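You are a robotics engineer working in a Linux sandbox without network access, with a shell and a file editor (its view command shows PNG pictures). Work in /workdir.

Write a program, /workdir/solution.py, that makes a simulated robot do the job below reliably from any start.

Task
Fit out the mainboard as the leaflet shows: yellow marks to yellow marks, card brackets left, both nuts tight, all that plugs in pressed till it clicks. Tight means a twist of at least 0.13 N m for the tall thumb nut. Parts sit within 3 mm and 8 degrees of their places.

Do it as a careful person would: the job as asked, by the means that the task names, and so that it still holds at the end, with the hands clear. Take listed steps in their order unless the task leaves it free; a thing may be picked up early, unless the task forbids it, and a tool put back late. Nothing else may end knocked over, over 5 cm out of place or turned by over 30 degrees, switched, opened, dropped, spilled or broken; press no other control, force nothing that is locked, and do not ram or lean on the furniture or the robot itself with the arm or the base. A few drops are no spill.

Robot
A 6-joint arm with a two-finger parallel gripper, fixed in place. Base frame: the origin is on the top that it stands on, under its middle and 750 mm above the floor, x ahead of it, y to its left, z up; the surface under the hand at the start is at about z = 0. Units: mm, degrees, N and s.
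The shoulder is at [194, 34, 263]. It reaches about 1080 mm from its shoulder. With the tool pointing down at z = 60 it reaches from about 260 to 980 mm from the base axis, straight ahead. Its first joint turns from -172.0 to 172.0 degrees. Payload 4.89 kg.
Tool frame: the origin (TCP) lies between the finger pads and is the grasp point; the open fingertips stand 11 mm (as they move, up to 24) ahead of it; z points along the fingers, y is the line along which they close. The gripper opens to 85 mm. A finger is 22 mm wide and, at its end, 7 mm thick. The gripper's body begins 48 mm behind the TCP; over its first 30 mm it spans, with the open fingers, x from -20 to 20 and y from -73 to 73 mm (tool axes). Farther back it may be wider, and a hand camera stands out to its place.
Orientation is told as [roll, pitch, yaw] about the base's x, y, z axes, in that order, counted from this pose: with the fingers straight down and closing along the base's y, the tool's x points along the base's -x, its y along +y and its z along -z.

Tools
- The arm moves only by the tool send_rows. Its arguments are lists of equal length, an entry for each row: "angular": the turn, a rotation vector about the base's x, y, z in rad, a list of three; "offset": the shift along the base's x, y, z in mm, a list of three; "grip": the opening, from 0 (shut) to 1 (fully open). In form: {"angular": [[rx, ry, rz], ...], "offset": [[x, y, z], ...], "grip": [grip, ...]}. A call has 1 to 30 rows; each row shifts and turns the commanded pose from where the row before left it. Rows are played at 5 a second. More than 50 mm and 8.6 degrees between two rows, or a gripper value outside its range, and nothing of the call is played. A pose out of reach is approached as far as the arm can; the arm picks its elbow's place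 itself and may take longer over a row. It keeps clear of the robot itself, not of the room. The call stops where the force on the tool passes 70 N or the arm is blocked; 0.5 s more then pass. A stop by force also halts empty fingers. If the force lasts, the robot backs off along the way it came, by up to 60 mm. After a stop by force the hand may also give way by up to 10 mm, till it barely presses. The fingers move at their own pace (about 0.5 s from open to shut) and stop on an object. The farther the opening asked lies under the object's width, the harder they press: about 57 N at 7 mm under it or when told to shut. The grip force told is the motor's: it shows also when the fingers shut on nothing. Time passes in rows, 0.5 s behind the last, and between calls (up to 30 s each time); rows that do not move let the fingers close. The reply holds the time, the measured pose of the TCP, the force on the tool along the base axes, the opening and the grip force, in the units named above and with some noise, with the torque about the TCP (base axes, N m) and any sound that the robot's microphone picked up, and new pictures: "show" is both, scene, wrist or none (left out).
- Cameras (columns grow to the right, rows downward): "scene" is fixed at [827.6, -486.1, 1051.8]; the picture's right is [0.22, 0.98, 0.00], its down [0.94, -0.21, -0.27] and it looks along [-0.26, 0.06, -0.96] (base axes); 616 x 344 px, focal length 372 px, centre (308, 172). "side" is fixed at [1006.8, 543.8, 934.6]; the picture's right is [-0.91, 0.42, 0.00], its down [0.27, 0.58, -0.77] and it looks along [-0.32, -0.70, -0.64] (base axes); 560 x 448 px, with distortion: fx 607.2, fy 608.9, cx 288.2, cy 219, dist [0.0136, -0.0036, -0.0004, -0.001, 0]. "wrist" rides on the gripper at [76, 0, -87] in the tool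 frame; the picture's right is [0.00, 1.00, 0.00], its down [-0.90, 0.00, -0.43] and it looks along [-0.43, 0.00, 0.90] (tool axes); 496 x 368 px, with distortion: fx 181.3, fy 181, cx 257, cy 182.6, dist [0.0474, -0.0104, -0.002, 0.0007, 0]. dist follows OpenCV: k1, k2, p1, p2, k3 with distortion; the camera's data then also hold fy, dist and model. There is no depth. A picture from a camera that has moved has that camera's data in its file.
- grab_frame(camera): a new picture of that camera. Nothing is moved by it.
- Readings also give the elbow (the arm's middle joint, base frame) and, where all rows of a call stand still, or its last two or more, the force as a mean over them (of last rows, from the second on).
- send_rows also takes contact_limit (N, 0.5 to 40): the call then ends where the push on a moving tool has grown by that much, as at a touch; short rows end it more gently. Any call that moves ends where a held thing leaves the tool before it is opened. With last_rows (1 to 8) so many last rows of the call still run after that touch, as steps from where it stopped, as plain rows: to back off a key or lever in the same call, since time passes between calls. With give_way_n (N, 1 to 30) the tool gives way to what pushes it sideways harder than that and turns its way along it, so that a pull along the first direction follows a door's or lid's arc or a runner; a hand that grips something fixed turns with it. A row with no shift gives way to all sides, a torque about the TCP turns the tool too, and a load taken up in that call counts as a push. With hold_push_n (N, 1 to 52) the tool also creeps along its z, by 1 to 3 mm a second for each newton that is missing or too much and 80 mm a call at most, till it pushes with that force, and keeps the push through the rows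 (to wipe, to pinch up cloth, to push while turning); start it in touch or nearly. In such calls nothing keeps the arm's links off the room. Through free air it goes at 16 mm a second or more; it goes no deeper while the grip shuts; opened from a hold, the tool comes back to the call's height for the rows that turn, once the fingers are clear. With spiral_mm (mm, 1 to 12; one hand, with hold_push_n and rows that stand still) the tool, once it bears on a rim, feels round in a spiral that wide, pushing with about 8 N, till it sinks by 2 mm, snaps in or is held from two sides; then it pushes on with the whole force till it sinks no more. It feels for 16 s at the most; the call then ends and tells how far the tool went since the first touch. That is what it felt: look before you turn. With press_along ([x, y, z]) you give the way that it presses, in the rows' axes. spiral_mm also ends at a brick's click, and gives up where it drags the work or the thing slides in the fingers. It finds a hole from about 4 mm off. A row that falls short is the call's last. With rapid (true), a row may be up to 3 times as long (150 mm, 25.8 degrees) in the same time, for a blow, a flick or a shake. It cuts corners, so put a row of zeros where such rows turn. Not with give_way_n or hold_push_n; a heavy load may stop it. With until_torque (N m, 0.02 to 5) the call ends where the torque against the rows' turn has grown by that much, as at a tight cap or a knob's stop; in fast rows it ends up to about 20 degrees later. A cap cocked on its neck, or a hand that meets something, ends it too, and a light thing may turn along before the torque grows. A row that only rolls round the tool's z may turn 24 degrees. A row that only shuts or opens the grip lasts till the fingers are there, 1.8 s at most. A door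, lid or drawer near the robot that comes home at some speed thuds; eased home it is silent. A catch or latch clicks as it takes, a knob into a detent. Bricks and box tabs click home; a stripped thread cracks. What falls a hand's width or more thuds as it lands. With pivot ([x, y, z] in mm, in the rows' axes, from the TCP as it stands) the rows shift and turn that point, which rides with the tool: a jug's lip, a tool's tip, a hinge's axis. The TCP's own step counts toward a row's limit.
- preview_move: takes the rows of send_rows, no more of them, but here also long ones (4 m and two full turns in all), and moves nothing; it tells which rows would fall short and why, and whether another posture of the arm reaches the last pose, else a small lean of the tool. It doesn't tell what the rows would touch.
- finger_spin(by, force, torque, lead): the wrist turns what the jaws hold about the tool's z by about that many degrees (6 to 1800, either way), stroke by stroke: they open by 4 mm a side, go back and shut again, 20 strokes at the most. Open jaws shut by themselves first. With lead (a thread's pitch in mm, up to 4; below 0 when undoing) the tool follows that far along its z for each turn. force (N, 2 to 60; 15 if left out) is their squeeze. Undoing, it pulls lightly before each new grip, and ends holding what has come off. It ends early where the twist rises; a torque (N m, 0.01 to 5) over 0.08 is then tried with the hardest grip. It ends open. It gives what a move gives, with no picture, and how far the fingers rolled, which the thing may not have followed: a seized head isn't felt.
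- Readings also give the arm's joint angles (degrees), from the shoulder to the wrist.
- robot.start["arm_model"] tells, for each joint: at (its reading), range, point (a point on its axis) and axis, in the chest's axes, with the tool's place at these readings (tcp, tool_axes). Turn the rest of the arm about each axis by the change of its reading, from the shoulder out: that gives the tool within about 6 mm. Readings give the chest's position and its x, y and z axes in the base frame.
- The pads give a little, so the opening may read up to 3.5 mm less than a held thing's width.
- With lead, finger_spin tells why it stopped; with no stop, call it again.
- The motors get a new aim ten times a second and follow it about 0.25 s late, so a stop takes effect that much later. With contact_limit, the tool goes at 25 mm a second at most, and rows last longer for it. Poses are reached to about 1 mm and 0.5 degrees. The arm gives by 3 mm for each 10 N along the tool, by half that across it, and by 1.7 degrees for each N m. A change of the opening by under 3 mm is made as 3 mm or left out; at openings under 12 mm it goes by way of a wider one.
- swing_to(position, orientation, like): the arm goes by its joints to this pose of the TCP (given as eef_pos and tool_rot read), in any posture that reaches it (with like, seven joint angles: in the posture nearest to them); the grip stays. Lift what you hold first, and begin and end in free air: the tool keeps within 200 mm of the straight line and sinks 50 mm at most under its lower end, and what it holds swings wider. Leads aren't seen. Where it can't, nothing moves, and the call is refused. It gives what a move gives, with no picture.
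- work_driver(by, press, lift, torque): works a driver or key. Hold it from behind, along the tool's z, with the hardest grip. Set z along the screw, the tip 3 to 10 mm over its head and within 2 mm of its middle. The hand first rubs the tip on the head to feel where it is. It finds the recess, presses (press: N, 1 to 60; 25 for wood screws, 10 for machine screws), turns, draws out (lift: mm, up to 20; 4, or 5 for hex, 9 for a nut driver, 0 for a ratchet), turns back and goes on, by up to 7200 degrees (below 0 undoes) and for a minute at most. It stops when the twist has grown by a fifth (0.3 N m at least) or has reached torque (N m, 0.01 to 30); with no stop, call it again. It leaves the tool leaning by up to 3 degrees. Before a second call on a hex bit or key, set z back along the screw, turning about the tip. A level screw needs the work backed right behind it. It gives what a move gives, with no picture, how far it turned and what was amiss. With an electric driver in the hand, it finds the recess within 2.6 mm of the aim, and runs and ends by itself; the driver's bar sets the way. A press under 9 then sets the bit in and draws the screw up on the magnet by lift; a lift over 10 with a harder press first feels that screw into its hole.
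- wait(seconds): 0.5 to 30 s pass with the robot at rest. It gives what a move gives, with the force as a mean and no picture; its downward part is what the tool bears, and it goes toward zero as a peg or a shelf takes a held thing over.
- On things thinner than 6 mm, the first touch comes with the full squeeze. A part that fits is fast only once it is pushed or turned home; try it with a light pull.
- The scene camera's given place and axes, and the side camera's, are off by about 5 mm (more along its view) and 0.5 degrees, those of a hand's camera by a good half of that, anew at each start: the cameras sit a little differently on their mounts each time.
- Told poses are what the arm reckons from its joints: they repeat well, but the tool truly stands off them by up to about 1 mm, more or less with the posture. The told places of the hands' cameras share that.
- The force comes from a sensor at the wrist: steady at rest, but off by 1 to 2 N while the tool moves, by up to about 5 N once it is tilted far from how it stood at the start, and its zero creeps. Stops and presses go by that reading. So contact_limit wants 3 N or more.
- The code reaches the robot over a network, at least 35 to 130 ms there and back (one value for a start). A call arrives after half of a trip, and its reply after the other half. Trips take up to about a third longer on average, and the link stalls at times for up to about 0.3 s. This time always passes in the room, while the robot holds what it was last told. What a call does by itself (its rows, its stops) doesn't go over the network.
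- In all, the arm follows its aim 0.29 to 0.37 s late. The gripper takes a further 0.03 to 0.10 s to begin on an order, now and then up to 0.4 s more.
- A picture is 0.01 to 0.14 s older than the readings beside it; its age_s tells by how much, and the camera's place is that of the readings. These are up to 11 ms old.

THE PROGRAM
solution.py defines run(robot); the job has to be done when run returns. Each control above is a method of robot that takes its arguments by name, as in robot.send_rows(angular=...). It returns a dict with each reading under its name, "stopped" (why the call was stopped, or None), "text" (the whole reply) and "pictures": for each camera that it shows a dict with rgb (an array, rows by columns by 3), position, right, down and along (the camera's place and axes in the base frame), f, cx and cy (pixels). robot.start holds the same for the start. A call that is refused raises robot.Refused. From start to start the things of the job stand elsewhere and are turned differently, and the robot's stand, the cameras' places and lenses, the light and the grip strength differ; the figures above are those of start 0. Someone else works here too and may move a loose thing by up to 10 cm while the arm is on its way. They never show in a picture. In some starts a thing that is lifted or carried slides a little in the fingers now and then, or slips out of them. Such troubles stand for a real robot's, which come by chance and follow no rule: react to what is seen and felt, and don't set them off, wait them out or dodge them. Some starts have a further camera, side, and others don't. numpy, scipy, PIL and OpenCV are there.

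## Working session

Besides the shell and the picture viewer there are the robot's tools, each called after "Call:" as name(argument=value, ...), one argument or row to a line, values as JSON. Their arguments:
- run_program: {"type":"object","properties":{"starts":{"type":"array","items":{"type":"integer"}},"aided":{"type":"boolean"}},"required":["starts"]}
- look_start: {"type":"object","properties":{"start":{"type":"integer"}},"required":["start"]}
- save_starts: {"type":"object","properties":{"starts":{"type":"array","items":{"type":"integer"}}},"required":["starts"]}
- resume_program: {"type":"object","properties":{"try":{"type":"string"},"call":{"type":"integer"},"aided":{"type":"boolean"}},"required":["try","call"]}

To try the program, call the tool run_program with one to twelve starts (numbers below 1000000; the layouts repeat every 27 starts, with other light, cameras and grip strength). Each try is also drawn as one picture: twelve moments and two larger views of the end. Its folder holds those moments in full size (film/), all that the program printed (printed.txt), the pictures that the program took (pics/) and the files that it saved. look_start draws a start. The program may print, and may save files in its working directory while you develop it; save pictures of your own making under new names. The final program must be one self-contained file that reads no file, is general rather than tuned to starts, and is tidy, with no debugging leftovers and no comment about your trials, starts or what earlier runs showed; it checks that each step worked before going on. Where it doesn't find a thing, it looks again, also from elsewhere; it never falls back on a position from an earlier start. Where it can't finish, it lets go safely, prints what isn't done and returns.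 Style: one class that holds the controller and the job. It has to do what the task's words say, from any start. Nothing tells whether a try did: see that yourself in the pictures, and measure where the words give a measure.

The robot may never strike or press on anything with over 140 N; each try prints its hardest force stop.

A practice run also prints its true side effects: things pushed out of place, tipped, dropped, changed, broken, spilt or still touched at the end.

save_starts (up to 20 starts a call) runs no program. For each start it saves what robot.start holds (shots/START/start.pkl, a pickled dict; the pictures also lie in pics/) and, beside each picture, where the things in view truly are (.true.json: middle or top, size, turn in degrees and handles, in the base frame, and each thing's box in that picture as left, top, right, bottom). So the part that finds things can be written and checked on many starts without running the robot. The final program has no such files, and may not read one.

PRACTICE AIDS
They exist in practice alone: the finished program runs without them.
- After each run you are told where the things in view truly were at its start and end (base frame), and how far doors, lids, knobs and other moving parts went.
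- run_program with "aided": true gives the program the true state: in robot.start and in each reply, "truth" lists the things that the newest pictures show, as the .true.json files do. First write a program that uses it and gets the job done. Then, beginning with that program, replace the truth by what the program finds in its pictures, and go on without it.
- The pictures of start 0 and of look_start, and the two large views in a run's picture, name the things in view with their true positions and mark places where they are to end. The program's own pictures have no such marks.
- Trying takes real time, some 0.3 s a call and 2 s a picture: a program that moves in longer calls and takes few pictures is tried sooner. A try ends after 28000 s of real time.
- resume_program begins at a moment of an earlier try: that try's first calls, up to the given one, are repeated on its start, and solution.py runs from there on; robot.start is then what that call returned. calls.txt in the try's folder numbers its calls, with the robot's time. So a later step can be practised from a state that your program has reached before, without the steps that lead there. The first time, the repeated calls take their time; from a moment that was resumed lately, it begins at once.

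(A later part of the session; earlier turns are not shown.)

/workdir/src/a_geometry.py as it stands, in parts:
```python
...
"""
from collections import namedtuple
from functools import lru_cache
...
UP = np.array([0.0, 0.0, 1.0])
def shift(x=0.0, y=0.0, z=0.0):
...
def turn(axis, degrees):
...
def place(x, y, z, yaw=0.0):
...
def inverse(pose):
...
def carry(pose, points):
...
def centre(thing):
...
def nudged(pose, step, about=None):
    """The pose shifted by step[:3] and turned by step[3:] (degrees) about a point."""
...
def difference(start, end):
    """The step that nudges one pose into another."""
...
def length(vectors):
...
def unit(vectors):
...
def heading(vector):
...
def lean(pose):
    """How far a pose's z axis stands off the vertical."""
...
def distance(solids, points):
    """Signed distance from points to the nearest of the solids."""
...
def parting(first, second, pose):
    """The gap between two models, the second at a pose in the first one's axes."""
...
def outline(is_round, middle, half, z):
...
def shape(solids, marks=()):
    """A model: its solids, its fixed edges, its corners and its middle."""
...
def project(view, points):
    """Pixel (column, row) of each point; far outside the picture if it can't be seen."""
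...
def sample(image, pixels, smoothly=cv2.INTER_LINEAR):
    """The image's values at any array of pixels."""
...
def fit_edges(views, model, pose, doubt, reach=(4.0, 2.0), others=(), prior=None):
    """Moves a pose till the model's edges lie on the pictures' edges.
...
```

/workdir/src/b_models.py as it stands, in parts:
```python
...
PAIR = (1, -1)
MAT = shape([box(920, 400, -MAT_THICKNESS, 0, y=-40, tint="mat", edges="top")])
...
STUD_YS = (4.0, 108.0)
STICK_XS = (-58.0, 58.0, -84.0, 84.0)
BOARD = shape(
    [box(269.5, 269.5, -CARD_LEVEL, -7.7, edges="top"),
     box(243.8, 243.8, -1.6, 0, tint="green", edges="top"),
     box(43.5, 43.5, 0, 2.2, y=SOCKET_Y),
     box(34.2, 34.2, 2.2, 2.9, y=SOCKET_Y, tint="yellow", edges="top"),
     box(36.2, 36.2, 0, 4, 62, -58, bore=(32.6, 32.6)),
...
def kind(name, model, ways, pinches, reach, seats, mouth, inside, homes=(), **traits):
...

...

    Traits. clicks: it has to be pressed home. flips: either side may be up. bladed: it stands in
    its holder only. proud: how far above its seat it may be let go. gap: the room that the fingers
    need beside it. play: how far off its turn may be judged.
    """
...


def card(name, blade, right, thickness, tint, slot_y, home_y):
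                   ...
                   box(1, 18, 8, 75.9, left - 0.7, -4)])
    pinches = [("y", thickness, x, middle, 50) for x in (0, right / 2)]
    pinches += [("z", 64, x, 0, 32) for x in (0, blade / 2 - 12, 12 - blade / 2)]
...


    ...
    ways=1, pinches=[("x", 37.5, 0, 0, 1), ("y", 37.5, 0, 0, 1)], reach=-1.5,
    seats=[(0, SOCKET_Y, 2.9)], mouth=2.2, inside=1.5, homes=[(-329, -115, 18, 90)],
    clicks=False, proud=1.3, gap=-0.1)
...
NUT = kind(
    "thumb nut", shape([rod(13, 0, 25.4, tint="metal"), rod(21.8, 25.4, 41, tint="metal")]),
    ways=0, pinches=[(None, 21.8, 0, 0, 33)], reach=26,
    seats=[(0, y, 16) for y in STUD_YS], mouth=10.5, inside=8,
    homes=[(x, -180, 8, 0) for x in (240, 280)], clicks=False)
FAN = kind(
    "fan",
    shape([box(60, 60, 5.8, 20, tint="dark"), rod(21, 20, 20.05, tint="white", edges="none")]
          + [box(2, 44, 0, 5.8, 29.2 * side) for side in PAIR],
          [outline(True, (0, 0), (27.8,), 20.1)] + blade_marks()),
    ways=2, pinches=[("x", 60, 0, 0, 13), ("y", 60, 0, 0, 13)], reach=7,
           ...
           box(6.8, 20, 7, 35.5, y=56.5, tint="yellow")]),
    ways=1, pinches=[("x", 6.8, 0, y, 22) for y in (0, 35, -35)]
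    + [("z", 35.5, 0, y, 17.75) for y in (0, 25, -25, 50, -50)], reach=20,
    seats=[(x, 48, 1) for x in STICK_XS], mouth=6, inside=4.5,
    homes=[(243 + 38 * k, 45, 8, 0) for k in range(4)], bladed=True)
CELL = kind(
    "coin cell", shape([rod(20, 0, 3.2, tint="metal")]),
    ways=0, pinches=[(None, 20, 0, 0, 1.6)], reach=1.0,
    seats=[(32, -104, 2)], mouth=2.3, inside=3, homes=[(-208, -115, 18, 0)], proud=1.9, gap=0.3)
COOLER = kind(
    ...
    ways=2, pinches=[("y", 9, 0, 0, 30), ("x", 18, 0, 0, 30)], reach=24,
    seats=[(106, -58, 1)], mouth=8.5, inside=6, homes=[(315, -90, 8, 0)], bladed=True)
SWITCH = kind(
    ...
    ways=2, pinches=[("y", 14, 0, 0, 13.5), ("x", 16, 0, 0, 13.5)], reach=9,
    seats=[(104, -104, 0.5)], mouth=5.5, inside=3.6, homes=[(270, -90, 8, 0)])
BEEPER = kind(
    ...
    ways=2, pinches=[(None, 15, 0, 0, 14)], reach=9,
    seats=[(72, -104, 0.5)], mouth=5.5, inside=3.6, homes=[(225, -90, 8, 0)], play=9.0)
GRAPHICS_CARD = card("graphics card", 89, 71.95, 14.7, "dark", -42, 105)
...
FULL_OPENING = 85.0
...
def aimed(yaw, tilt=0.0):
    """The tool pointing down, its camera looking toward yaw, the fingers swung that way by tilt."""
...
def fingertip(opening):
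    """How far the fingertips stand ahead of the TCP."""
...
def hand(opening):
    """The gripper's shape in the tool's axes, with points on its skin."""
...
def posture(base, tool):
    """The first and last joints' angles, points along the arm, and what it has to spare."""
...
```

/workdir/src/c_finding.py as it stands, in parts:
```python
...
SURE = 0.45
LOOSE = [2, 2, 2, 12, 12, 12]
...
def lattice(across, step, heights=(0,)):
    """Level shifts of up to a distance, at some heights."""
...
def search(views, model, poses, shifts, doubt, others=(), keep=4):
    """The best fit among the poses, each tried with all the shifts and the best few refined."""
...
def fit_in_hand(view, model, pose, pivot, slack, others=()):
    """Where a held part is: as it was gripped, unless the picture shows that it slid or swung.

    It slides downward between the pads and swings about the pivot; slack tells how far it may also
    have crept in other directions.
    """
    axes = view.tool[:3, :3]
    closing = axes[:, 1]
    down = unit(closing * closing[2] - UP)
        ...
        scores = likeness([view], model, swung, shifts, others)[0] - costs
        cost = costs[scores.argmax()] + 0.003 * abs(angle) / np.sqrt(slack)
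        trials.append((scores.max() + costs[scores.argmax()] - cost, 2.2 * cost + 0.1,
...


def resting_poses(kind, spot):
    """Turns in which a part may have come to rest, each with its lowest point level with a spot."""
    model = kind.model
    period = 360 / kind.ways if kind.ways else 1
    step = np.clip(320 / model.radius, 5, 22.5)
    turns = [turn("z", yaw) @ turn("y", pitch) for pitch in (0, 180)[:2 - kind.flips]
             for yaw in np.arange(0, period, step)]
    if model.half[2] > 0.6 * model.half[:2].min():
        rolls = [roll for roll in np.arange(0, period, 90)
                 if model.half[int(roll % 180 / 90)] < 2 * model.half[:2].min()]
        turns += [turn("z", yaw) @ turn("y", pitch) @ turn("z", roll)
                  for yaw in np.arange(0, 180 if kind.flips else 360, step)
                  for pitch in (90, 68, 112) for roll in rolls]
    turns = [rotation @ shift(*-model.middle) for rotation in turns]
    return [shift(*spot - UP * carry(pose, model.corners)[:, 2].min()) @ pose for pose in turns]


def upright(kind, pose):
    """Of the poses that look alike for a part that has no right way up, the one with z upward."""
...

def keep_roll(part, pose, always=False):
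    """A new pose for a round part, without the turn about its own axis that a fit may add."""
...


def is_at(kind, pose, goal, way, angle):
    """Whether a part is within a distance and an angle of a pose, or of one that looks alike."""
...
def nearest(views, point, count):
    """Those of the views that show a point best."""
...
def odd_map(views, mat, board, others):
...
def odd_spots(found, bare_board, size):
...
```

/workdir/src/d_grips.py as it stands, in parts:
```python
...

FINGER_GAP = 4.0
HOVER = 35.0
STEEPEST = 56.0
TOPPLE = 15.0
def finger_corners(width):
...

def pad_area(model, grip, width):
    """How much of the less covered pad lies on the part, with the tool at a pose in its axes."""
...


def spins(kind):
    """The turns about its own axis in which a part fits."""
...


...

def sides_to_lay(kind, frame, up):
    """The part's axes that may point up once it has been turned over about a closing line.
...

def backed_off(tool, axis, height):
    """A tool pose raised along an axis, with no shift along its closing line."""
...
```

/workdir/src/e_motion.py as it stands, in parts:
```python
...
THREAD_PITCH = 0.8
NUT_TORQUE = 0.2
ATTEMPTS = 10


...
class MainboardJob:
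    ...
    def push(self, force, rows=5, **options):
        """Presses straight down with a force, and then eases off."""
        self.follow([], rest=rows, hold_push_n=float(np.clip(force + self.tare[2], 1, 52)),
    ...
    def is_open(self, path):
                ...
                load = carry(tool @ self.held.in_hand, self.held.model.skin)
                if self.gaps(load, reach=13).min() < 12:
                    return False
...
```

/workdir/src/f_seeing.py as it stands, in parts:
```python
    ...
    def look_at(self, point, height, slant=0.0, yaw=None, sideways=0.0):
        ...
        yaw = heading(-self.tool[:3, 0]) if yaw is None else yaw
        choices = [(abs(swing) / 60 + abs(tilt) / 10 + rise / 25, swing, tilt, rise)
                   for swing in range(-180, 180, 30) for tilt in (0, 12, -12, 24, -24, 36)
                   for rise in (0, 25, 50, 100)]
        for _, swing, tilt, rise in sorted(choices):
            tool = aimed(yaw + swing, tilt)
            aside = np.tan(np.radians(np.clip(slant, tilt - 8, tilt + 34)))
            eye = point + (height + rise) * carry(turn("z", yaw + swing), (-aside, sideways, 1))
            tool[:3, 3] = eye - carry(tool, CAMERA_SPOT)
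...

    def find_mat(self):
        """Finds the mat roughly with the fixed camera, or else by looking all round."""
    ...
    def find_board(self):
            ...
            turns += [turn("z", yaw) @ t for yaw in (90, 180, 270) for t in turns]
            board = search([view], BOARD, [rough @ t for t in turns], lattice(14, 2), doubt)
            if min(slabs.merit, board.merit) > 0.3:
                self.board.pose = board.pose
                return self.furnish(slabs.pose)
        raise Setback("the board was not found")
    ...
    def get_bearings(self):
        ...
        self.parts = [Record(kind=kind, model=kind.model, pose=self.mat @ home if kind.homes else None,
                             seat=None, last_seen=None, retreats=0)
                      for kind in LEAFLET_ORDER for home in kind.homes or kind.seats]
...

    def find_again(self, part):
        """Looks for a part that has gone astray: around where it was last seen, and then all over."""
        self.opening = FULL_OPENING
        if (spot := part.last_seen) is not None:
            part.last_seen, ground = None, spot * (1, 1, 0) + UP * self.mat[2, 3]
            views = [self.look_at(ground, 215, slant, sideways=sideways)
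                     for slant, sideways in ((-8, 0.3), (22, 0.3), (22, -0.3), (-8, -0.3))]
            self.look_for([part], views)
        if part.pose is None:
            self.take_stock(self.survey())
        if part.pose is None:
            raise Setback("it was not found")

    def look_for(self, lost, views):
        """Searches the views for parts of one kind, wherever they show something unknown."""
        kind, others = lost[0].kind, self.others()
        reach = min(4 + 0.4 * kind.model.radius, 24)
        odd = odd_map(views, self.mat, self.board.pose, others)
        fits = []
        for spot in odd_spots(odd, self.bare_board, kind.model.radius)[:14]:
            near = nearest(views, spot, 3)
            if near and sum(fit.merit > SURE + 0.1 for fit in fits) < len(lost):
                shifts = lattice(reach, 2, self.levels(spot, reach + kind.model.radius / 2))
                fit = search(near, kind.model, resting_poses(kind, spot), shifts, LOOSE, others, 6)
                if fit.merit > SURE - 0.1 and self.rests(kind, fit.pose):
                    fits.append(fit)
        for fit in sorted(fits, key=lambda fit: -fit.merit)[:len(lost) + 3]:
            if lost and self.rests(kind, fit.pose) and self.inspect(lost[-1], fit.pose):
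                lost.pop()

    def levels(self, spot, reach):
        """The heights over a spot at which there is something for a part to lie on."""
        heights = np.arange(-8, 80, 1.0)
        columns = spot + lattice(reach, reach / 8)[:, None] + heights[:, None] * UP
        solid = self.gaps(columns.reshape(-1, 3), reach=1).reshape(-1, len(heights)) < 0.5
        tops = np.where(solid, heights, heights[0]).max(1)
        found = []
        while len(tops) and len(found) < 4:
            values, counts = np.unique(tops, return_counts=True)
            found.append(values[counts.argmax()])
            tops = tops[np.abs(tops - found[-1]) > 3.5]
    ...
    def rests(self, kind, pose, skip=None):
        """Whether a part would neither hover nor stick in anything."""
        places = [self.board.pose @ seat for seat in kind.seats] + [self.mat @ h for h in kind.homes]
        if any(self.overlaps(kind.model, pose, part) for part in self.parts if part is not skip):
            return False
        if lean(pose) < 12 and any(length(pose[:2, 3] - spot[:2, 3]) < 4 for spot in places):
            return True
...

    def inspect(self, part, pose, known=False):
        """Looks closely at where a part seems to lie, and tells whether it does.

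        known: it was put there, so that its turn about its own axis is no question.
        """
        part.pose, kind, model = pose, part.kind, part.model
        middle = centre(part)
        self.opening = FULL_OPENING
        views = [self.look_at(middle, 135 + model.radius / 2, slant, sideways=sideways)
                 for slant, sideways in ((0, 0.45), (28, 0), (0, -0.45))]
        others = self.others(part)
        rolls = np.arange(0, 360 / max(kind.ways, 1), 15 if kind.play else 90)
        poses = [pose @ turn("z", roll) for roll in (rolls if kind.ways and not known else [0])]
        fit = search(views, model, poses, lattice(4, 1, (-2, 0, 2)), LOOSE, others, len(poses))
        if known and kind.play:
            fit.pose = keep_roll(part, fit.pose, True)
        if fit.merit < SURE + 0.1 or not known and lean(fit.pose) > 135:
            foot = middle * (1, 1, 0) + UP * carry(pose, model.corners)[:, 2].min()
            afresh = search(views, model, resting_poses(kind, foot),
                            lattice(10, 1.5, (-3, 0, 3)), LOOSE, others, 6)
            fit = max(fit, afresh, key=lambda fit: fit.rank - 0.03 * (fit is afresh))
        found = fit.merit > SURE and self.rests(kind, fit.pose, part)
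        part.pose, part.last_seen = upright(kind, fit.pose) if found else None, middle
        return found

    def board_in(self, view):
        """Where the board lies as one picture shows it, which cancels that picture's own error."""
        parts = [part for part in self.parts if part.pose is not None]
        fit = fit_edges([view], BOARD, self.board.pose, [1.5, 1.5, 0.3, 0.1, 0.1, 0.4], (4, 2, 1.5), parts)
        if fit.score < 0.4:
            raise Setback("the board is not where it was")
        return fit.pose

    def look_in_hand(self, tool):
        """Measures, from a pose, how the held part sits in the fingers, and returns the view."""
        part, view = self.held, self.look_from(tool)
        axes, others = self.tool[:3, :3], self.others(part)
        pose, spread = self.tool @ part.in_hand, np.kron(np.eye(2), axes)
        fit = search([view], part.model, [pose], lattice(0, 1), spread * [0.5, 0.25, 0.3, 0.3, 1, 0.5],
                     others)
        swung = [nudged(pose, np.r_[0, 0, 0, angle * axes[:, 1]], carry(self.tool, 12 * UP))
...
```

```bash
cd /workdir; cp -r src src_013; python - <<'E'
def sub(f,*pairs):
    s=open(f).read()
    for a,b in pairs:
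        assert s.count(a)==1,(f,a,s.count(a))
        s=s.replace(a,b)
    open(f,'w').write(s)
sub('src/b_models.py',
 ("STICK_XS = (-58.0, 58.0, -84.0, 84.0)","STICK_XS = (-58.0, -84.0, 58.0, 84.0)"),
 ("""bladed: it stands in
    its holder only. proud: how far above its seat it may be let go. gap: the room that the fingers
    need beside it. play: how far off its turn may be judged.""","""bladed: it can't
    stand up by itself. proud: it is too flat to be held all the way in, and is let go about that far
    above its seat. gap: the room that the fingers need beside it. play: how far off its turn may be
    judged."""),
 ("mouth=2.2, inside=1.5, homes=[(-329","mouth=2.2, inside=4, homes=[(-329"),
 ("pinches=[(None, 20, 0, 0, 1.6)], reach=1.0,","pinches=[(None, 20, 0, 0, 1.6)], reach=-1.2,"),
 ("mouth=2.3, inside=3, homes=[(-208, -115, 18, 0)], proud=1.9, gap=0.3)","mouth=3.5, inside=5.5, homes=[(-208, -115, 18, 0)], proud=4.2, gap=-0.1)"),
 ("for y in (0, 35, -35)]","for y in (0, 30, -30, 52, -52)]"),
 ("mouth=6, inside=4.5,","mouth=6, inside=3.5,"),
 ("mouth=8.5, inside=6,","mouth=8.5, inside=4,"),
 ("mouth=5.5, inside=3.6, homes=[(270","mouth=5.5, inside=2.5, homes=[(270"),
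 ("mouth=5.5, inside=3.6, homes=[(225","mouth=5.5, inside=2.5, homes=[(225"),
 ("for x in (0, right / 2)]","for x in (0, right / 2, left / 2)]"))
sub('src/c_finding.py',
 ("    axes = view.tool[:3, :3]\n    closing","    view, axes = Record(**vars(view) | dict(stress=0.85)), view.tool[:3, :3]\n    closing"),
 ("0.003 * abs(angle) / np.sqrt(slack)","0.003 * abs(angle) / slack"),
 ("    have crept in other directions.\n","    have crept in other directions. All that shows in the edges that run across the picture.\n"),
 ('''def resting_poses(kind, spot):
    """Turns in which a part may have come to rest, each with its lowest point level with a spot."""
    model = kind.model
    period = 360 / kind.ways if kind.ways else 1
    step = np.clip(320 / model.radius, 5, 22.5)
    turns = [turn("z", yaw) @ turn("y", pitch) for pitch in (0, 180)[:2 - kind.flips]
             for yaw in np.arange(0, period, step)]
    if model.half[2] > 0.6 * model.half[:2].min():
        rolls = [roll for roll in np.arange(0, period, 90)
                 if model.half[int(roll % 180 / 90)] < 2 * model.half[:2].min()]
        turns += [turn("z", yaw) @ turn("y", pitch) @ turn("z", roll)
                  for yaw in np.arange(0, 180 if kind.flips else 360, step)
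                  for pitch in (90, 68, 112) for roll in rolls]
''','''def resting_poses(kind, spot, leaning=False):
    """Turns in which a part may lie or lean, each with its lowest point level with a spot."""
    model = kind.model
    period = 360 / kind.ways if kind.ways else 1
    step = np.clip(320 / model.radius, 5, 22.5)
    rolls = [roll for roll in np.arange(0, period, 90)
             if model.half[int(roll % 180 / 90)] < 3 * model.half[:2].min()]
    sides, slants = (90, 68, 112), (20, 44, 136, 160)
    if model.half[2] < 0.6 * model.half[:2].min():
        sides, slants = (), sides + slants
    turns = [turn("z", yaw) @ turn("y", pitch) @ turn("z", roll) for yaw in np.arange(0, 360, step)
             for pitch in (slants if leaning else sides) if pitch <= 90 or not kind.flips
             for roll in rolls]
    if not leaning:
        turns += [turn("z", yaw) @ turn("y", pitch) for pitch in (0, 180)[:2 - kind.flips]
                  for yaw in np.arange(0, period, step)]
'''),
 ('''def keep_roll(''','''def plus_side_up(views, pose):
    """The pose of the coin cell, turned over if need be so that its z axis leaves the marked face."""
    over = pose @ shift(z=2 * CELL.model.middle[2]) @ turn("x", 180)
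    if pose[2, 2] < 0:
        pose, over = over, pose
    marks = []
    for view in views:
        middle, around = (sample(view.image, project(view, carry(pose, points))).mean(-1) for points in (
            lattice(1.5, 0.5, [3.2]), outline(True, (0, 0), (5.5,), 3.2)[:, :3]))
        marks.append(1 - middle.min() / np.median(around))
    return pose if max(marks) > 0.06 else over


def keep_roll('''))
s=open('src/d_grips.py').read()
a=s.index('def sides_to_lay'); b=s.index('def backed_off')
s=s[:a]+'''def tops(kind, frame, up, purpose):
    """The part's axes that may point up once it has been moved with a pinch.

    To mount or to stand it, that is its own z axis. To lay it, it is turned about the closing line
    onto a side; a thin part is then left leaning, to fall the right way up. To merely move it, it is
    put down on the face that is lowest already.
    """
    faces = [side * frame[:3, axis] for side in PAIR for axis in (0, 2)]
    if purpose == "move":
        return [max(faces, key=lambda face: face @ up)]
    if purpose == "lay":
        leaning = np.tan(np.radians(TOPPLE)) * (kind.model.half[2] < 2.5)
        return [unit(face + leaning * UP) for face in faces if abs(face[2]) < 0.5 and face @ up < 0.8]
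    return [UP]


def pinches(kind, up, purpose):
    """Tool poses, in a part's axes, that suit both how it lies and how it is to be put down.

    Each comes with the part's axis that will then point up. The fingers lean about their closing
    line, and their corners keep off the ground at both ends of the move.
    """
    corners, mounting = kind.model.corners, purpose == "mount"
    most = 1 if mounting and kind is NUT else 28 if mounting and not kind.bladed else STEEPEST
    for frame, width in pinch_frames(kind, up):
        aside = length((frame[:3, 3] - kind.model.middle)[:2]) if kind.bladed else 0
        for top in tops(kind, frame, up, purpose):
            floor = (corners @ top).min() + (1 if purpose == "stand" and not kind.flips else -3)
            for tilt in range(-180, 180, 3):
                pose = frame @ aimed(0, tilt) @ shift(z=12 - fingertip(width))
                first, last = np.degrees(np.arccos(np.clip(-pose[:3, 2] @ np.c_[up, top], -1, 1)))
                if first > STEEPEST or last > most:
                    continue
                for axis, level in ((top, kind.reach if mounting else floor),
                                    (up, (corners @ up).min() + min(1, kind.reach))):
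                    low = (carry(pose, finger_corners(width)) @ axis).min()
                    pose = backed_off(pose, axis, max(level - low, 0))
                cost = (first / 40) ** 2 + (last / 40) ** 2 + last / 6 * mounting + aside / 20
                yield Record(pose=pose, width=width, top=top, merit=-cost)


'''+s[b:]
a=s.index('def pad_area'); b=s.index('def spins')
s=s[:a]+'''def pad_contact(model, grip, width):
    """Where the less covered pad lies on the part, as points in the tool's axes, four to a mm2."""
    x, z = np.meshgrid(np.arange(-10.75, 11, 0.5), fingertip(width) - np.arange(0.25, 24, 0.5))
    pads = [np.stack([x, np.full(x.shape, side * (width / 2 - 0.6)), z], -1) for side in PAIR]
    return min((pad[distance(model.solids, carry(grip, pad)) < 0] for pad in pads), key=len)


'''+s[b:]
s=s.replace("FINGER_GAP = 4.0\n","FINGER_GAP = 4.0\nLEAST_GAP = 2.0\n")
open('src/d_grips.py','w').write(s)

sub('src/e_motion.py',
 ("                if self.gaps(load, reach=13).min() < 12:","                if self.gaps(load, reach=13).min() < 12:"),
 ("ATTEMPTS = 10\n","ATTEMPTS = 12\n"),
 ('''        """Presses straight down with a force, and then eases off."""''','''        """Presses straight down with a force, and then eases off."""'''))
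sub('src/f_seeing.py',
 ('''        choices = [(abs(swing) / 60 + abs(tilt) / 10 + rise / 25, swing, tilt, rise)
                   for swing in range(-180, 180, 30) for tilt in (0, 12, -12, 24, -24, 36)
                   for rise in (0, 25, 50, 100)]
        for _, swing, tilt, rise in sorted(choices):
            tool = aimed(yaw + swing, tilt)
            aside = np.tan(np.radians(np.clip(slant, tilt - 8, tilt + 34)))
''','''        slants = {tilt: np.clip(slant, tilt - 8, tilt + 34) for tilt in (0, 12, -12, 24, -24, 36)}
        choices = [(abs(swing) / 60 + abs(tilt) / 10 + rise / 25 + abs(slants[tilt] - slant) / 4,
                    swing, tilt, rise)
                   for swing in range(-180, 180, 30) for tilt in slants for rise in (0, 25, 50, 100)]
        for _, swing, tilt, rise in sorted(choices):
            tool, aside = aimed(yaw + swing, tilt), np.tan(np.radians(slants[tilt]))
'''),
 ("board = search([view], BOARD, [rough @ t for t in turns], lattice(14, 2), doubt)","board = search([view], BOARD, [rough @ t for t in turns], lattice(14, 2), doubt)"),
 ("                self.board.pose = board.pose\n                return self.furnish(slabs.pose)","                self.set_board(board.pose)\n                return self.furnish(slabs.pose)"),
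 ('''    def find_mat(self):''','''    def set_board(self, pose):
        self.board.pose = pose
        for part in self.parts:
            if part.seat is not None:
                part.pose = pose @ part.seat

    def find_mat(self):'''),
 ("seat=None, last_seen=None, retreats=0)","seat=None, last_seen=None, confirmed=False)"))
s=open('src/f_seeing.py').read()
a=s.index('    def find_again'); b=s.index('    def levels')
s=s[:a]+'''    def find_again(self, part):
        """Looks for a part that has gone astray: around where it was last seen, and then all over."""
        self.opening = FULL_OPENING
        if part.last_seen is not None:
            ground = carry(part.last_seen, part.model.middle) * (1, 1, 0) + UP * self.mat[2, 3]
            views = [self.look_at(ground, 215, slant, sideways=sideways)
                     for slant, sideways in ((-8, 0.3), (22, 0.3), (22, -0.3), (-8, -0.3))]
            self.look_for([part], views)
        if part.pose is None:
            self.take_stock(self.survey())
        if part.pose is None:
            raise Setback("it was not found")

    def look_for(self, lost, views):
        """Searches the views for parts of one kind, till all are found.

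        First come the kind's own places, then the spots that show something unknown.
        """
        kind, others = lost[0].kind, self.others()
        reach = min(4 + 0.4 * kind.model.radius, 24)
        spots = odd_spots(odd_map(views, self.mat, self.board.pose, others), self.bare_board,
                          kind.model.radius)
        spots = [spot for spot in spots if nearest(views, spot, 1)]

        def trials(leaning):
            for spot in [] if leaning else self.vacant(self.places(kind)):
                yield spot[:3, 3], [spot @ spin for spin in spins(kind)[:kind.ways or 1]], lattice(5, 1)
            for spot in spots[:4 if leaning else 14]:
                levels = self.levels(spot, reach + kind.model.radius / 2)
                yield spot, resting_poses(kind, spot, leaning), lattice(reach, 2, levels)

        for leaning in (False, True):
            fits = []
            for spot, poses, shifts in trials(leaning):
                near = nearest(views, spot + UP * kind.model.half[2], 3)
                if near and sum(fit.merit > SURE + 0.15 for fit in fits) < len(lost):
                    fit = search(near, kind.model, poses, shifts, LOOSE, others, 6)
                    if fit.merit > SURE - 0.1 and self.rests(kind, fit.pose):
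                        fits.append(fit)
            for fit in sorted(fits, key=lambda fit: -fit.merit)[:len(lost) + 2]:
                if lost and self.rests(kind, fit.pose) and self.inspect(lost[-1], fit.pose):
                    lost.pop()

    def places(self, kind):
        """Where parts of a kind are kept or belong."""
        return [self.mat @ home for home in kind.homes] + [self.board.pose @ seat for seat in kind.seats]

    def vacant(self, places):
        """Those of the places where no part is."""
        taken = [part.pose[:3, 3] for part in self.parts if part.pose is not None]
        return [spot for spot in places if all(length(spot[:3, 3] - other) > 2.5 for other in taken)]

'''+s[b:]
s=s.replace("        places = [self.board.pose @ seat for seat in kind.seats] + [self.mat @ h for h in kind.homes]\n","")
s=s.replace("< 4 for spot in places):","< 4 for spot in self.places(kind)):")
a=s.index('    def inspect(')
s=s[:a]+'''    def inspect(self, part, pose, known=False):
        """Looks closely at where a part seems to lie, and tells whether it does.

        known: it was put there, so that its turn about its own axis is no question.
        """
        part.pose, kind, model = pose, part.kind, part.model
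        middle = centre(part)
        self.opening = FULL_OPENING
        views = [self.look_at(middle, 135 + model.radius / 2, slant, sideways=sideways)
                 for slant, sideways in ((0, 0.45), (28, 0), (0, -0.45))]
        others = self.others(part)
        rolls = np.arange(0, 360 / max(kind.ways, 1), 15 if kind.play else 90)
        poses = [pose @ turn("z", roll) for roll in (rolls if kind.ways and not known else [0])]
        fit = search(views, model, poses, lattice(4, 1, (-2, 0, 2)), LOOSE, others, len(poses))
        if known and kind.play:
            fit.pose = keep_roll(part, fit.pose, True)
        foot = middle * (1, 1, 0) + UP * carry(pose, model.corners)[:, 2].min()
        for leaning in (False, True):
            if fit.merit < SURE + 0.1 or not known and not leaning and lean(fit.pose) > 135:
                afresh = search(views, model, resting_poses(kind, foot, leaning),
                                lattice(10, 1.5, (-3, 0, 3)), LOOSE, others, 6)
                fit = max(fit, afresh, key=lambda fit: fit.rank - 0.03 * (fit is afresh))
        if fit.merit < SURE or not self.rests(kind, fit.pose, part):
            part.pose = None
            return False
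        part.pose = plus_side_up(views, fit.pose) if kind is CELL else upright(kind, fit.pose)
        if kind.play and lean(part.pose) < 15:
            self.look_under(part, views)
        return True

    def look_under(self, part, views):
        """Finds from low down how the plug under a standing round part is turned."""
        first = heading(-self.tool[:3, 0])
        low = [self.look_at(part.pose[:3, 3], 58, 66, first + yaw) for yaw in (-60, 0, 60)]
        poses = [part.pose @ turn("z", roll) for roll in range(0, 180, 12)]
        part.pose = search(views + low, part.model, poses, lattice(0, 1), [1, 1, 1, 2, 2, 8],
                           self.others(part), len(poses)).pose

    def board_in(self, view):
        """Where the board lies as one picture shows it, which cancels that picture's own error."""
        parts = [part for part in self.parts if part.pose is not None]
        fit = fit_edges([view], BOARD, self.board.pose, [1.5, 1.5, 0.3, 0.1, 0.1, 0.4], (4, 2, 1.5), parts)
        if fit.score < 0.4:
            self.find_board()
            raise Setback("the board has been moved")
        self.set_board(place(*fit.pose[:2, 3], self.board.pose[2, 3], heading(fit.pose[:3, 0])))
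        return fit.pose

    def look_in_hand(self, tool, slack):
        """Measures, from a pose, how the held part sits in the fingers, and returns the view."""
        part, view = self.held, self.look_from(tool)
        part.pose = self.tool @ part.in_hand
        fit = fit_in_hand(view, part.model, part.pose, carry(self.tool, part.pivot), slack,
                          self.others(part))
        part.pose = keep_roll(part, fit.pose, bool(part.kind.play))
        part.in_hand = inverse(self.tool) @ part.pose
        return view

    def sits(self, part, seat):
        """Looks whether a part is in the seat that it was put in."""
        self.opening = FULL_OPENING
        view = self.look_at(centre(part), 130 + part.model.radius / 2, 15)
        goal = self.board_in(view) @ seat
        fit = search([view], part.model, [goal], lattice(3, 0.75), [1.5, 1.5, 0.5, 2, 2, 3],
                     self.others(part))
        if fit.score > 0.45 and is_at(part.kind, fit.pose, goal, 1.2, 3):
            return True
        return self.inspect(part, goal, known=True) and is_at(part.kind, part.pose, goal, 2, 5)
'''
open('src/f_seeing.py','w').write(s)
E
cat > src/g_handling.py <<'E'

    # ------------------------------------------------------------ planning

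    def room_around(self, tool, grip, part):
        """The clearance of the fingers beside a part, both open and shut."""
        return min(self.room_for(tool, opening, part, reach=6) for opening in (grip.width, grip.opening))

    def grips(self, part, pose, purpose, finger_gap=FINGER_GAP):
        """Ways to take a part that lies at a pose, to mount, stand, lay or merely move it."""
        gap, up = part.kind.gap, pose[2, :3]
        for grip in pinches(part.kind, up, purpose):
            grip.opening = min(grip.width + 2 * finger_gap, FULL_OPENING)
            for rise in (0.1, 0.4, 1, 2, 3, None):
                tool = pose @ grip.pose
                grip.room = self.room_around(tool, grip, part)
                if rise is None or not -12 < grip.room < gap:
                    break
                grip.pose = backed_off(grip.pose, up, gap - grip.room + rise)
            area = len(pad_contact(part.model, grip.pose, grip.width)) / 4 if grip.room >= gap else 0
            if (area > 3.5 and posture(self.base, shift(z=HOVER) @ tool).spare > 8
                    and parting(part.model, hand(round(grip.opening)), grip.pose) > 1.5):
                swing = abs(posture(self.base, tool).roll - posture(self.base, self.tool).roll)
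                grip.merit += min(grip.room, 4) + 1.5 * np.log(min(area, 100)) - swing / 400
                yield grip

    def best_plan(self, part, grips, goals, then=()):
        """The best pair of a grip and one of the goals, as poses of the part, that go with it.

        then: purposes for one of which the part can be taken again from there.
        """
        best = None
        for grip in sorted(grips, key=lambda grip: -grip.merit):
            for goal in goals(grip):
                if best and best.merit >= grip.merit + goal.merit - 0.05:
                    break
                tool = goal.pose @ grip.pose
                room = self.room_around(tool, grip, part)
                merit = grip.merit + goal.merit + min(room - goal.room, 0)
                if (room > 0.4 and posture(self.base, shift(z=HOVER) @ tool).spare > 8
                        and abs(posture(self.base, tool).roll) < goal.roll
                        and (best is None or merit > best.merit)
                        and (not then or any(self.can_take(part, goal.pose, p) for p in then))):
                    best = Record(grip=grip, goal=goal, merit=merit)
        return best

    def can_take(self, part, pose, purpose):
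        grips = self.grips(part, pose, purpose)
        return any(self.plan_mounting(part, [grip]) if purpose == "mount" else True for grip in grips)

    def plan_mounting(self, part, grips):
        """A plan to put the part into a free seat, the first one if that can be."""
        kind = part.kind
        taken = [other.seat for other in self.parts if other.kind is kind and other.seat is not None]
        seats = [seat for seat in kind.seats if all(length((seat - other)[:3, 3]) > 5 for other in taken)]
        goals = [Record(pose=shift(z=kind.proud) @ self.board.pose @ seat @ spin, seat=seat @ spin,
                        merit=-4 * number, room=4, roll=100 if kind is NUT else 160)
                 for number, seat in enumerate(seats) for spin in spins(kind)]
        return self.best_plan(part, grips, lambda grip: goals)

    def free_spots(self, part):
        """The best few places on the mat to put a part down, each with its merit."""
        grid = np.stack(np.meshgrid(np.arange(-450, 451, 5), np.arange(-230, 151, 5), [0]), -1)[:, :, 0]
        grid = carry(self.mat, grid)
        low, high = (5 * ndimage.distance_transform_edt(np.pad(self.gaps(
            grid.reshape(-1, 3) + z * UP, part, 12).reshape(grid.shape[:2]) > 8.5, 1))[1:-1, 1:-1]
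                     for z in (9, 32))
        merits = np.minimum(high, 110) / 35 + np.minimum(low, 60) / 40 - length(grid - centre(part)) / 250
        merits[low < min(part.model.radius, 40) + 12] = -np.inf
        spots = []
        while len(spots) < 8 and np.isfinite(merits.max()):
            index = np.unravel_index(merits.argmax(), merits.shape)
            spots.append((merits[index], grid[index]))
            merits[length(grid - grid[index]) < 35] = -np.inf
        return spots

    def room_to_fall(self, part, pose):
        """The share of the ground that is free mat, where a thin part may topple to."""
        if not part.kind.bladed:
            return 1.0
        way = unit(pose[:3, np.argmin(part.model.half)] * (1, 1, 0))
        foot = carry(pose, part.model.middle) * (1, 1, 0) + UP * (self.mat[2, 3] + 10)
        points = foot + np.outer(np.linspace(-2, 2, 13) * part.model.radius, way)
        on_mat = distance(MAT.solids, carry(inverse(self.mat), points)) < 10.1
        return float(np.mean(on_mat & (self.gaps(points, part, 12) > 9)))

    def plan_setting_down(self, part, grips, then=()):
        """A plan to leave the part on a free spot of the mat."""
        model, spots = part.model, self.free_spots(part)

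        def goals(grip):
            level = np.eye(4)
            level[:3, :3] = Rotation.align_vectors([UP], [grip.top])[0].as_matrix()
            level = level @ shift(*-model.middle)
            lowest = min(carry(level, model.corners)[:, 2].min(),
                         carry(level @ grip.pose, finger_corners(grip.width))[:, 2].min() - 1)
            poses = [(merit, place(*spot - lowest * UP, yaw) @ level)
                     for merit, spot in spots for yaw in range(0, 360, 30)]
            ranked = sorted(((merit + 4 * self.room_to_fall(part, pose), pose) for merit, pose in poses),
                            key=lambda entry: -entry[0])
            return (Record(pose=pose, seat=None, merit=merit, room=1, roll=160) for merit, pose in ranked
                    if self.gaps(carry(pose, model.corners) + 6 * UP, part, 8).min() > 5.5)

        return self.best_plan(part, sorted(grips, key=lambda grip: -grip.merit)[:12], goals, then)

    def plan_for(self, part):
        """The next move for a part: into its seat if it can be, else a step toward that."""
        steps = [("stand", "mount"), ("lay", "stand"), ("move", "stand", "lay"), ("move",)]
        if part.kind.bladed:
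            steps = [("lay", "mount"), ("move", "mount", "lay"), ("move",)]
        for purpose, *then in [("mount",)] + steps:
            for finger_gap in (FINGER_GAP, LEAST_GAP):
                grips = self.grips(part, part.pose, purpose, finger_gap)
                if plan := (self.plan_mounting(part, grips) if purpose == "mount"
                            else self.plan_setting_down(part, grips, then)):
                    return plan
        raise Setback("there is no way to take it")

    # ------------------------------------------------------------ handling

    def pick(self, part, grip):
        """Takes a part, after a last look at it from between the fingers."""
        self.opening = min(grip.opening + 22, FULL_OPENING)
        approach = inverse(part.pose) @ self.way_out(part.pose @ grip.pose, grip.opening)
        fit = search([self.look_from(part.pose @ approach)], part.model, [part.pose], lattice(2, 0.5),
                     [1, 1, 0.3, 0.5, 0.5, 1.5], self.others(part))
        part.last_seen = part.pose
        if fit.merit > SURE - 0.05:
            part.pose = keep_roll(part, fit.pose, bool(part.kind.play))
        elif not part.confirmed:
            part.confirmed = self.inspect(part, part.pose)
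            raise Setback("it is not where it was")
        part.confirmed = False
        above, tool = part.pose @ approach, part.pose @ grip.pose
        feeling = 1.5 if part.kind.proud and grip.room < 0.7 else 0.0
        self.opening = grip.opening
        self.follow([above] * 3 + self.line(above, shift(z=-feeling) @ tool, 4.5), contact_limit=6)
        if length(self.tool[:3, 3] - tool[:3, 3]) > 2.2 + feeling:
            self.glide(above)
            self.inspect(part, part.pose)
            raise Setback("the fingers met something")
        self.set_opening(grip.width - 9)
        self.held, part.grip = part, grip
        miss, closing = difference(grip.pose, inverse(part.pose) @ self.tool), grip.pose[:3, 1]
        miss = np.r_[miss[:3] - closing * (miss[:3] @ closing), closing * (miss[3:] @ closing)]
        part.in_hand = inverse(nudged(grip.pose, miss))
        part.pivot = pad_contact(part.model, grip.pose, grip.width).mean(0) * (1, 0, 1)
        if not self.holds(part):
            raise Setback("the grip has the wrong width")
        self.move(self.line(self.aim, shift(z=HOVER) @ self.aim, 12))

    def holds(self, part):
        return -3.5 < self.width - part.grip.width < 2.5

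    def release(self):
        """Opens the fingers and draws them clear."""
        part = self.held
        part.pose = part.last_seen = self.tool @ part.in_hand
        self.set_opening(part.grip.opening + max(self.width - part.grip.width, 0))
        self.held = None
        self.move(self.line(self.aim, self.way_out(self.aim, self.opening), 10))

    def set_down(self, part, pose):
        self.look_in_hand(shift(z=20) @ pose @ inverse(part.in_hand), 1.0)
        self.move(self.line(self.aim, shift(z=8) @ pose @ inverse(part.in_hand), 10))
        self.lower(14, 3.5)
        self.release()
        if not self.inspect(part, part.pose, known=True):
            raise Setback("it did not stay where it was put")

    def miss(self, part, goal):
        """How far the held part stands off a pose."""
        return (self.tool @ part.in_hand - goal)[:3, 3]

    def line_up(self, part, goal):
        """Brings the held part to a pose, anew while it stands off it to the side."""
        tool = goal @ inverse(part.in_hand)
        self.move(self.line(self.aim, tool, 10))
        for _ in range(3):
            if length(self.miss(part, goal)[:2]) > 0.35:
                self.move([shift(2, 2, 1) @ tool, tool])

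    def insert(self, part, seat):
        """Lowers the held part into a seat by sight and feel, till it is safe to let go of it."""
        kind = part.kind
        for attempt in (0, 1, -1, 2, -2):
            above = shift(z=kind.mouth + 13) @ self.board.pose @ seat @ inverse(part.in_hand)
            slack = 1.0 if lean(above) < 150 else 0.6 if attempt else 0.3
            goal = self.board_in(self.look_in_hand(above, slack)) @ seat
            self.tare = self.force
            self.line_up(part, shift(z=kind.mouth + 3) @ goal @ turn("z", attempt * kind.play))
            inside = self.feel_in(part, goal, 3 + abs(attempt))
            if kind.clicks and not kind.proud and -4 < self.miss(part, goal)[2] < kind.mouth + 5:
                inside = self.press_in(part, goal, inside)
            if self.clicked:
                return
            if not self.holds(part):
                raise Setback("it left the fingers")
            if inside:
                return
            rise = kind.mouth + 13 - self.miss(part, goal)[2]
            self.move(self.line(self.aim, shift(z=max(rise, 5)) @ self.aim, 10))
        raise Setback("it would not go in")

    def feel_in(self, part, goal, spiral):
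        """Goes down till the part bears, feels round where it bears on a rim, and tells if it is in."""
        kind = part.kind
        for _ in range(3):
            self.lower(self.miss(part, goal)[2] + 4.5, 4)
            height = self.miss(part, goal)[2]
            if kind.inside < height < kind.mouth + 5 and not kind.proud and not self.clicked:
                self.push(9, spiral_mm=spiral)
            if not kind.inside < self.miss(part, goal)[2] < height - 1 or kind.clicks:
                break
        return -4 < self.miss(part, goal)[2] < kind.inside

    def press_in(self, part, goal, inside):
        """Pushes the held part home, and tells whether it is in, even if it has not clicked.

        The fan can run along the heat sink, and clicks only near the middle.
        """
        for run in (0, 1.5, -1.5) if part.kind is FAN and inside else (None,):
            if run is not None and not self.clicked:
                along = goal[:3, 1]
                self.glide(shift(*along * (run - self.miss(part, goal) @ along)) @ self.tool)
            if not self.clicked:
                self.push(30, 6)
        inside = inside or not self.clicked and self.is_caught()
        if inside and not self.clicked:
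            self.push(42, 6)
        return inside

    def is_caught(self):
        """Whether the held part is stopped both ways along the closing line, as it is in a slot."""
        start, stops = self.aim, []
        for side in PAIR:
            aside = start @ shift(y=3 * side)
            stops.append(self.glide(aside, 1.0, contact_limit=3.5)["stopped"])
            self.glide(start)
        return all(stops)

    def tighten(self, part, goal):
        """Runs a nut down till the torque rises, and tells how far it was turned."""
        turned = 0.0
        for _ in range(7):
            reading = self.note(self.robot.finger_spin(by=1800, force=15, torque=NUT_TORQUE,
                                                       lead=THREAD_PITCH))
            self.aim, self.opening = self.tool, self.width
            turned += abs(reading.get("fingers rolled", 0))
            if "torque" in str(reading["stopped"]):
                return turned
            if self.width < part.grip.width - 4:
                break
            spin = turn("z", heading((inverse(goal) @ self.tool @ part.in_hand)[:3, 0]))
            self.glide(shift(z=2) @ goal @ spin @ inverse(part.in_hand))
        raise Setback("it did not get tight")

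    def press_home(self, part):
        """Presses on the middle of a part with the fingers shut, and tells how high it still stands.

        A flat part that lies on the rim of its seat is slid round under them till it drops in.
        """
        kind = part.kind
        top = max(solid.middle[2] + solid.half[2] for solid in part.model.solids
                  if (np.abs(solid.middle) < solid.half)[:2].all())
        along = np.argmax(part.model.half[:2])

        def merit(tool):
            swing = abs(posture(self.base, tool).roll - posture(self.base, self.tool).roll)
            crosswise = kind.bladed * abs(tool[:3, 1] @ part.pose[:3, along])
            return min(self.room_for(tool, 0, part), 2) + crosswise - swing / 400

        def height():
            return self.tool[2, 3] - tool[2, 3]

        tool = max((part.pose @ shift(z=top + fingertip(0)) @ aimed(yaw) for yaw in range(0, 360, 90)),
                   key=merit)
        self.opening = 0.0
        self.travel(shift(z=kind.mouth + 13) @ tool)
        self.tare = self.force
        for attempt, force in enumerate((30, 50, 50)):
            if not self.lower(height() + 4, 4) or (not kind.clicks and height() < LEVEL_WITHIN):
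                break
            if kind.proud and height() > LEVEL_WITHIN and (attempt or not kind.clicks):
                self.push(9, spiral_mm=2 + attempt)
            if kind.clicks and not self.clicked:
                self.push(force, 7)
            if self.clicked:
                break
        left = height()
        self.move(self.line(self.aim, shift(z=HOVER) @ self.aim))
        return left

    def mount_part(self, part, seat):
        kind, self.clicked = part.kind, False
        self.insert(part, seat)
        turned = self.tighten(part, self.board.pose @ seat) if kind is NUT else 0
        self.release()
        part.pose, height = self.board.pose @ seat, 0.0
        if not self.clicked and (kind.clicks or kind.proud):
            height = self.press_home(part)
        if kind.clicks:
            home = self.clicked
        else:
            home = turned > 1000 or abs(height) < 1.5 * LEVEL_WITHIN and self.sits(part, seat)
        if not home:
            self.inspect(part, self.board.pose @ seat, known=True)
            raise Setback("it is not home")
        part.seat, part.pose = seat, self.board.pose @ seat

    def let_go(self):
        """After a setback: puts down whatever is still in the fingers, and gets the hand clear."""
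        part = self.held
        if part and self.holds(part):
            self.glide(self.lifted(self.aim, self.aim[2, 3] + 20), 10)
            part.pose = self.tool @ part.in_hand
            top = UP if lean(part.pose) < 30 else part.pose[2, :3]
            grip = Record(**vars(part.grip) | dict(pose=inverse(part.in_hand), top=top))
            with suppress(Setback, self.robot.Refused):
                if plan := self.plan_setting_down(part, [grip]):
                    self.set_down(part, plan.goal.pose)
        if self.held:
            if self.holds(part):
                self.lower(200, 4)
            self.set_opening(max(part.grip.opening, self.width + 2 * LEAST_GAP))
            self.held, part.pose, part.last_seen = None, None, self.tool @ part.in_hand
        self.glide(self.lifted(self.aim, max(self.aim[2, 3], self.mat[2, 3] + 130)), 20)

    # ------------------------------------------------------------ the job

    def advance(self, part):
        """Takes a part one move nearer to its seat."""
        if part.pose is None:
            self.find_again(part)
        plan = self.plan_for(part)
        self.pick(part, plan.grip)
        if plan.goal.seat is None:
            self.set_down(part, plan.goal.pose)
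        else:
            self.mount_part(part, plan.goal.seat)

    def install(self, part):
        """Mounts a part, starting over from where it lies after each setback."""
        trouble = "it never came to lie right"
        for _ in range(ATTEMPTS):
            try:
                self.advance(part)
            except (Setback, self.robot.Refused) as setback:
                trouble = setback
                self.let_go()
            if part.seat is not None:
                return
        raise Setback(f"the {part.kind.name} could not be fitted: {trouble}")

    def work(self):
        try:
            self.get_bearings()
            for part in self.parts:
                self.install(part)
        except (Setback, self.robot.Refused) as setback:
            left = [part.kind.name for part in self.parts if part.seat is None]
            print(f"Stopped, as {setback}. Not fitted: {', '.join(left) or 'any of the parts'}.")
        self.glide(self.lifted(self.aim, max(self.aim[2, 3], 260)))


def run(robot):
    MainboardJob(robot).work()
E
sed -i 's/^NUT_TORQUE = 0.2/NUT_TORQUE = 0.2\nLEVEL_WITHIN = 0.8/' src/e_motion.py
sed -i 's/^from collections import namedtuple/from collections import namedtuple\nfrom contextlib import suppress/' src/a_geometry.py
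./build.sh
cat t11.py | grep -n slot; ls cal.pkl tmp | head -30
```

```text
14:        w='M' if plan.goal.seat is not None else 'H' if plan.goal.slot else f'S{lean(plan.goal.pose):.0f}'
cal.pkl

tmp:
008_start1.pkl
008_start10.pkl
008_start3.pkl
009_start0.pkl
009_start12.pkl
009_start13.pkl
009_start14.pkl
009_start17.pkl
009_start20.pkl
009_start25.pkl
009_start31.pkl
009_start34.pkl
009_start5.pkl
a.txt
b.txt
o1
o2
views.pkl
```

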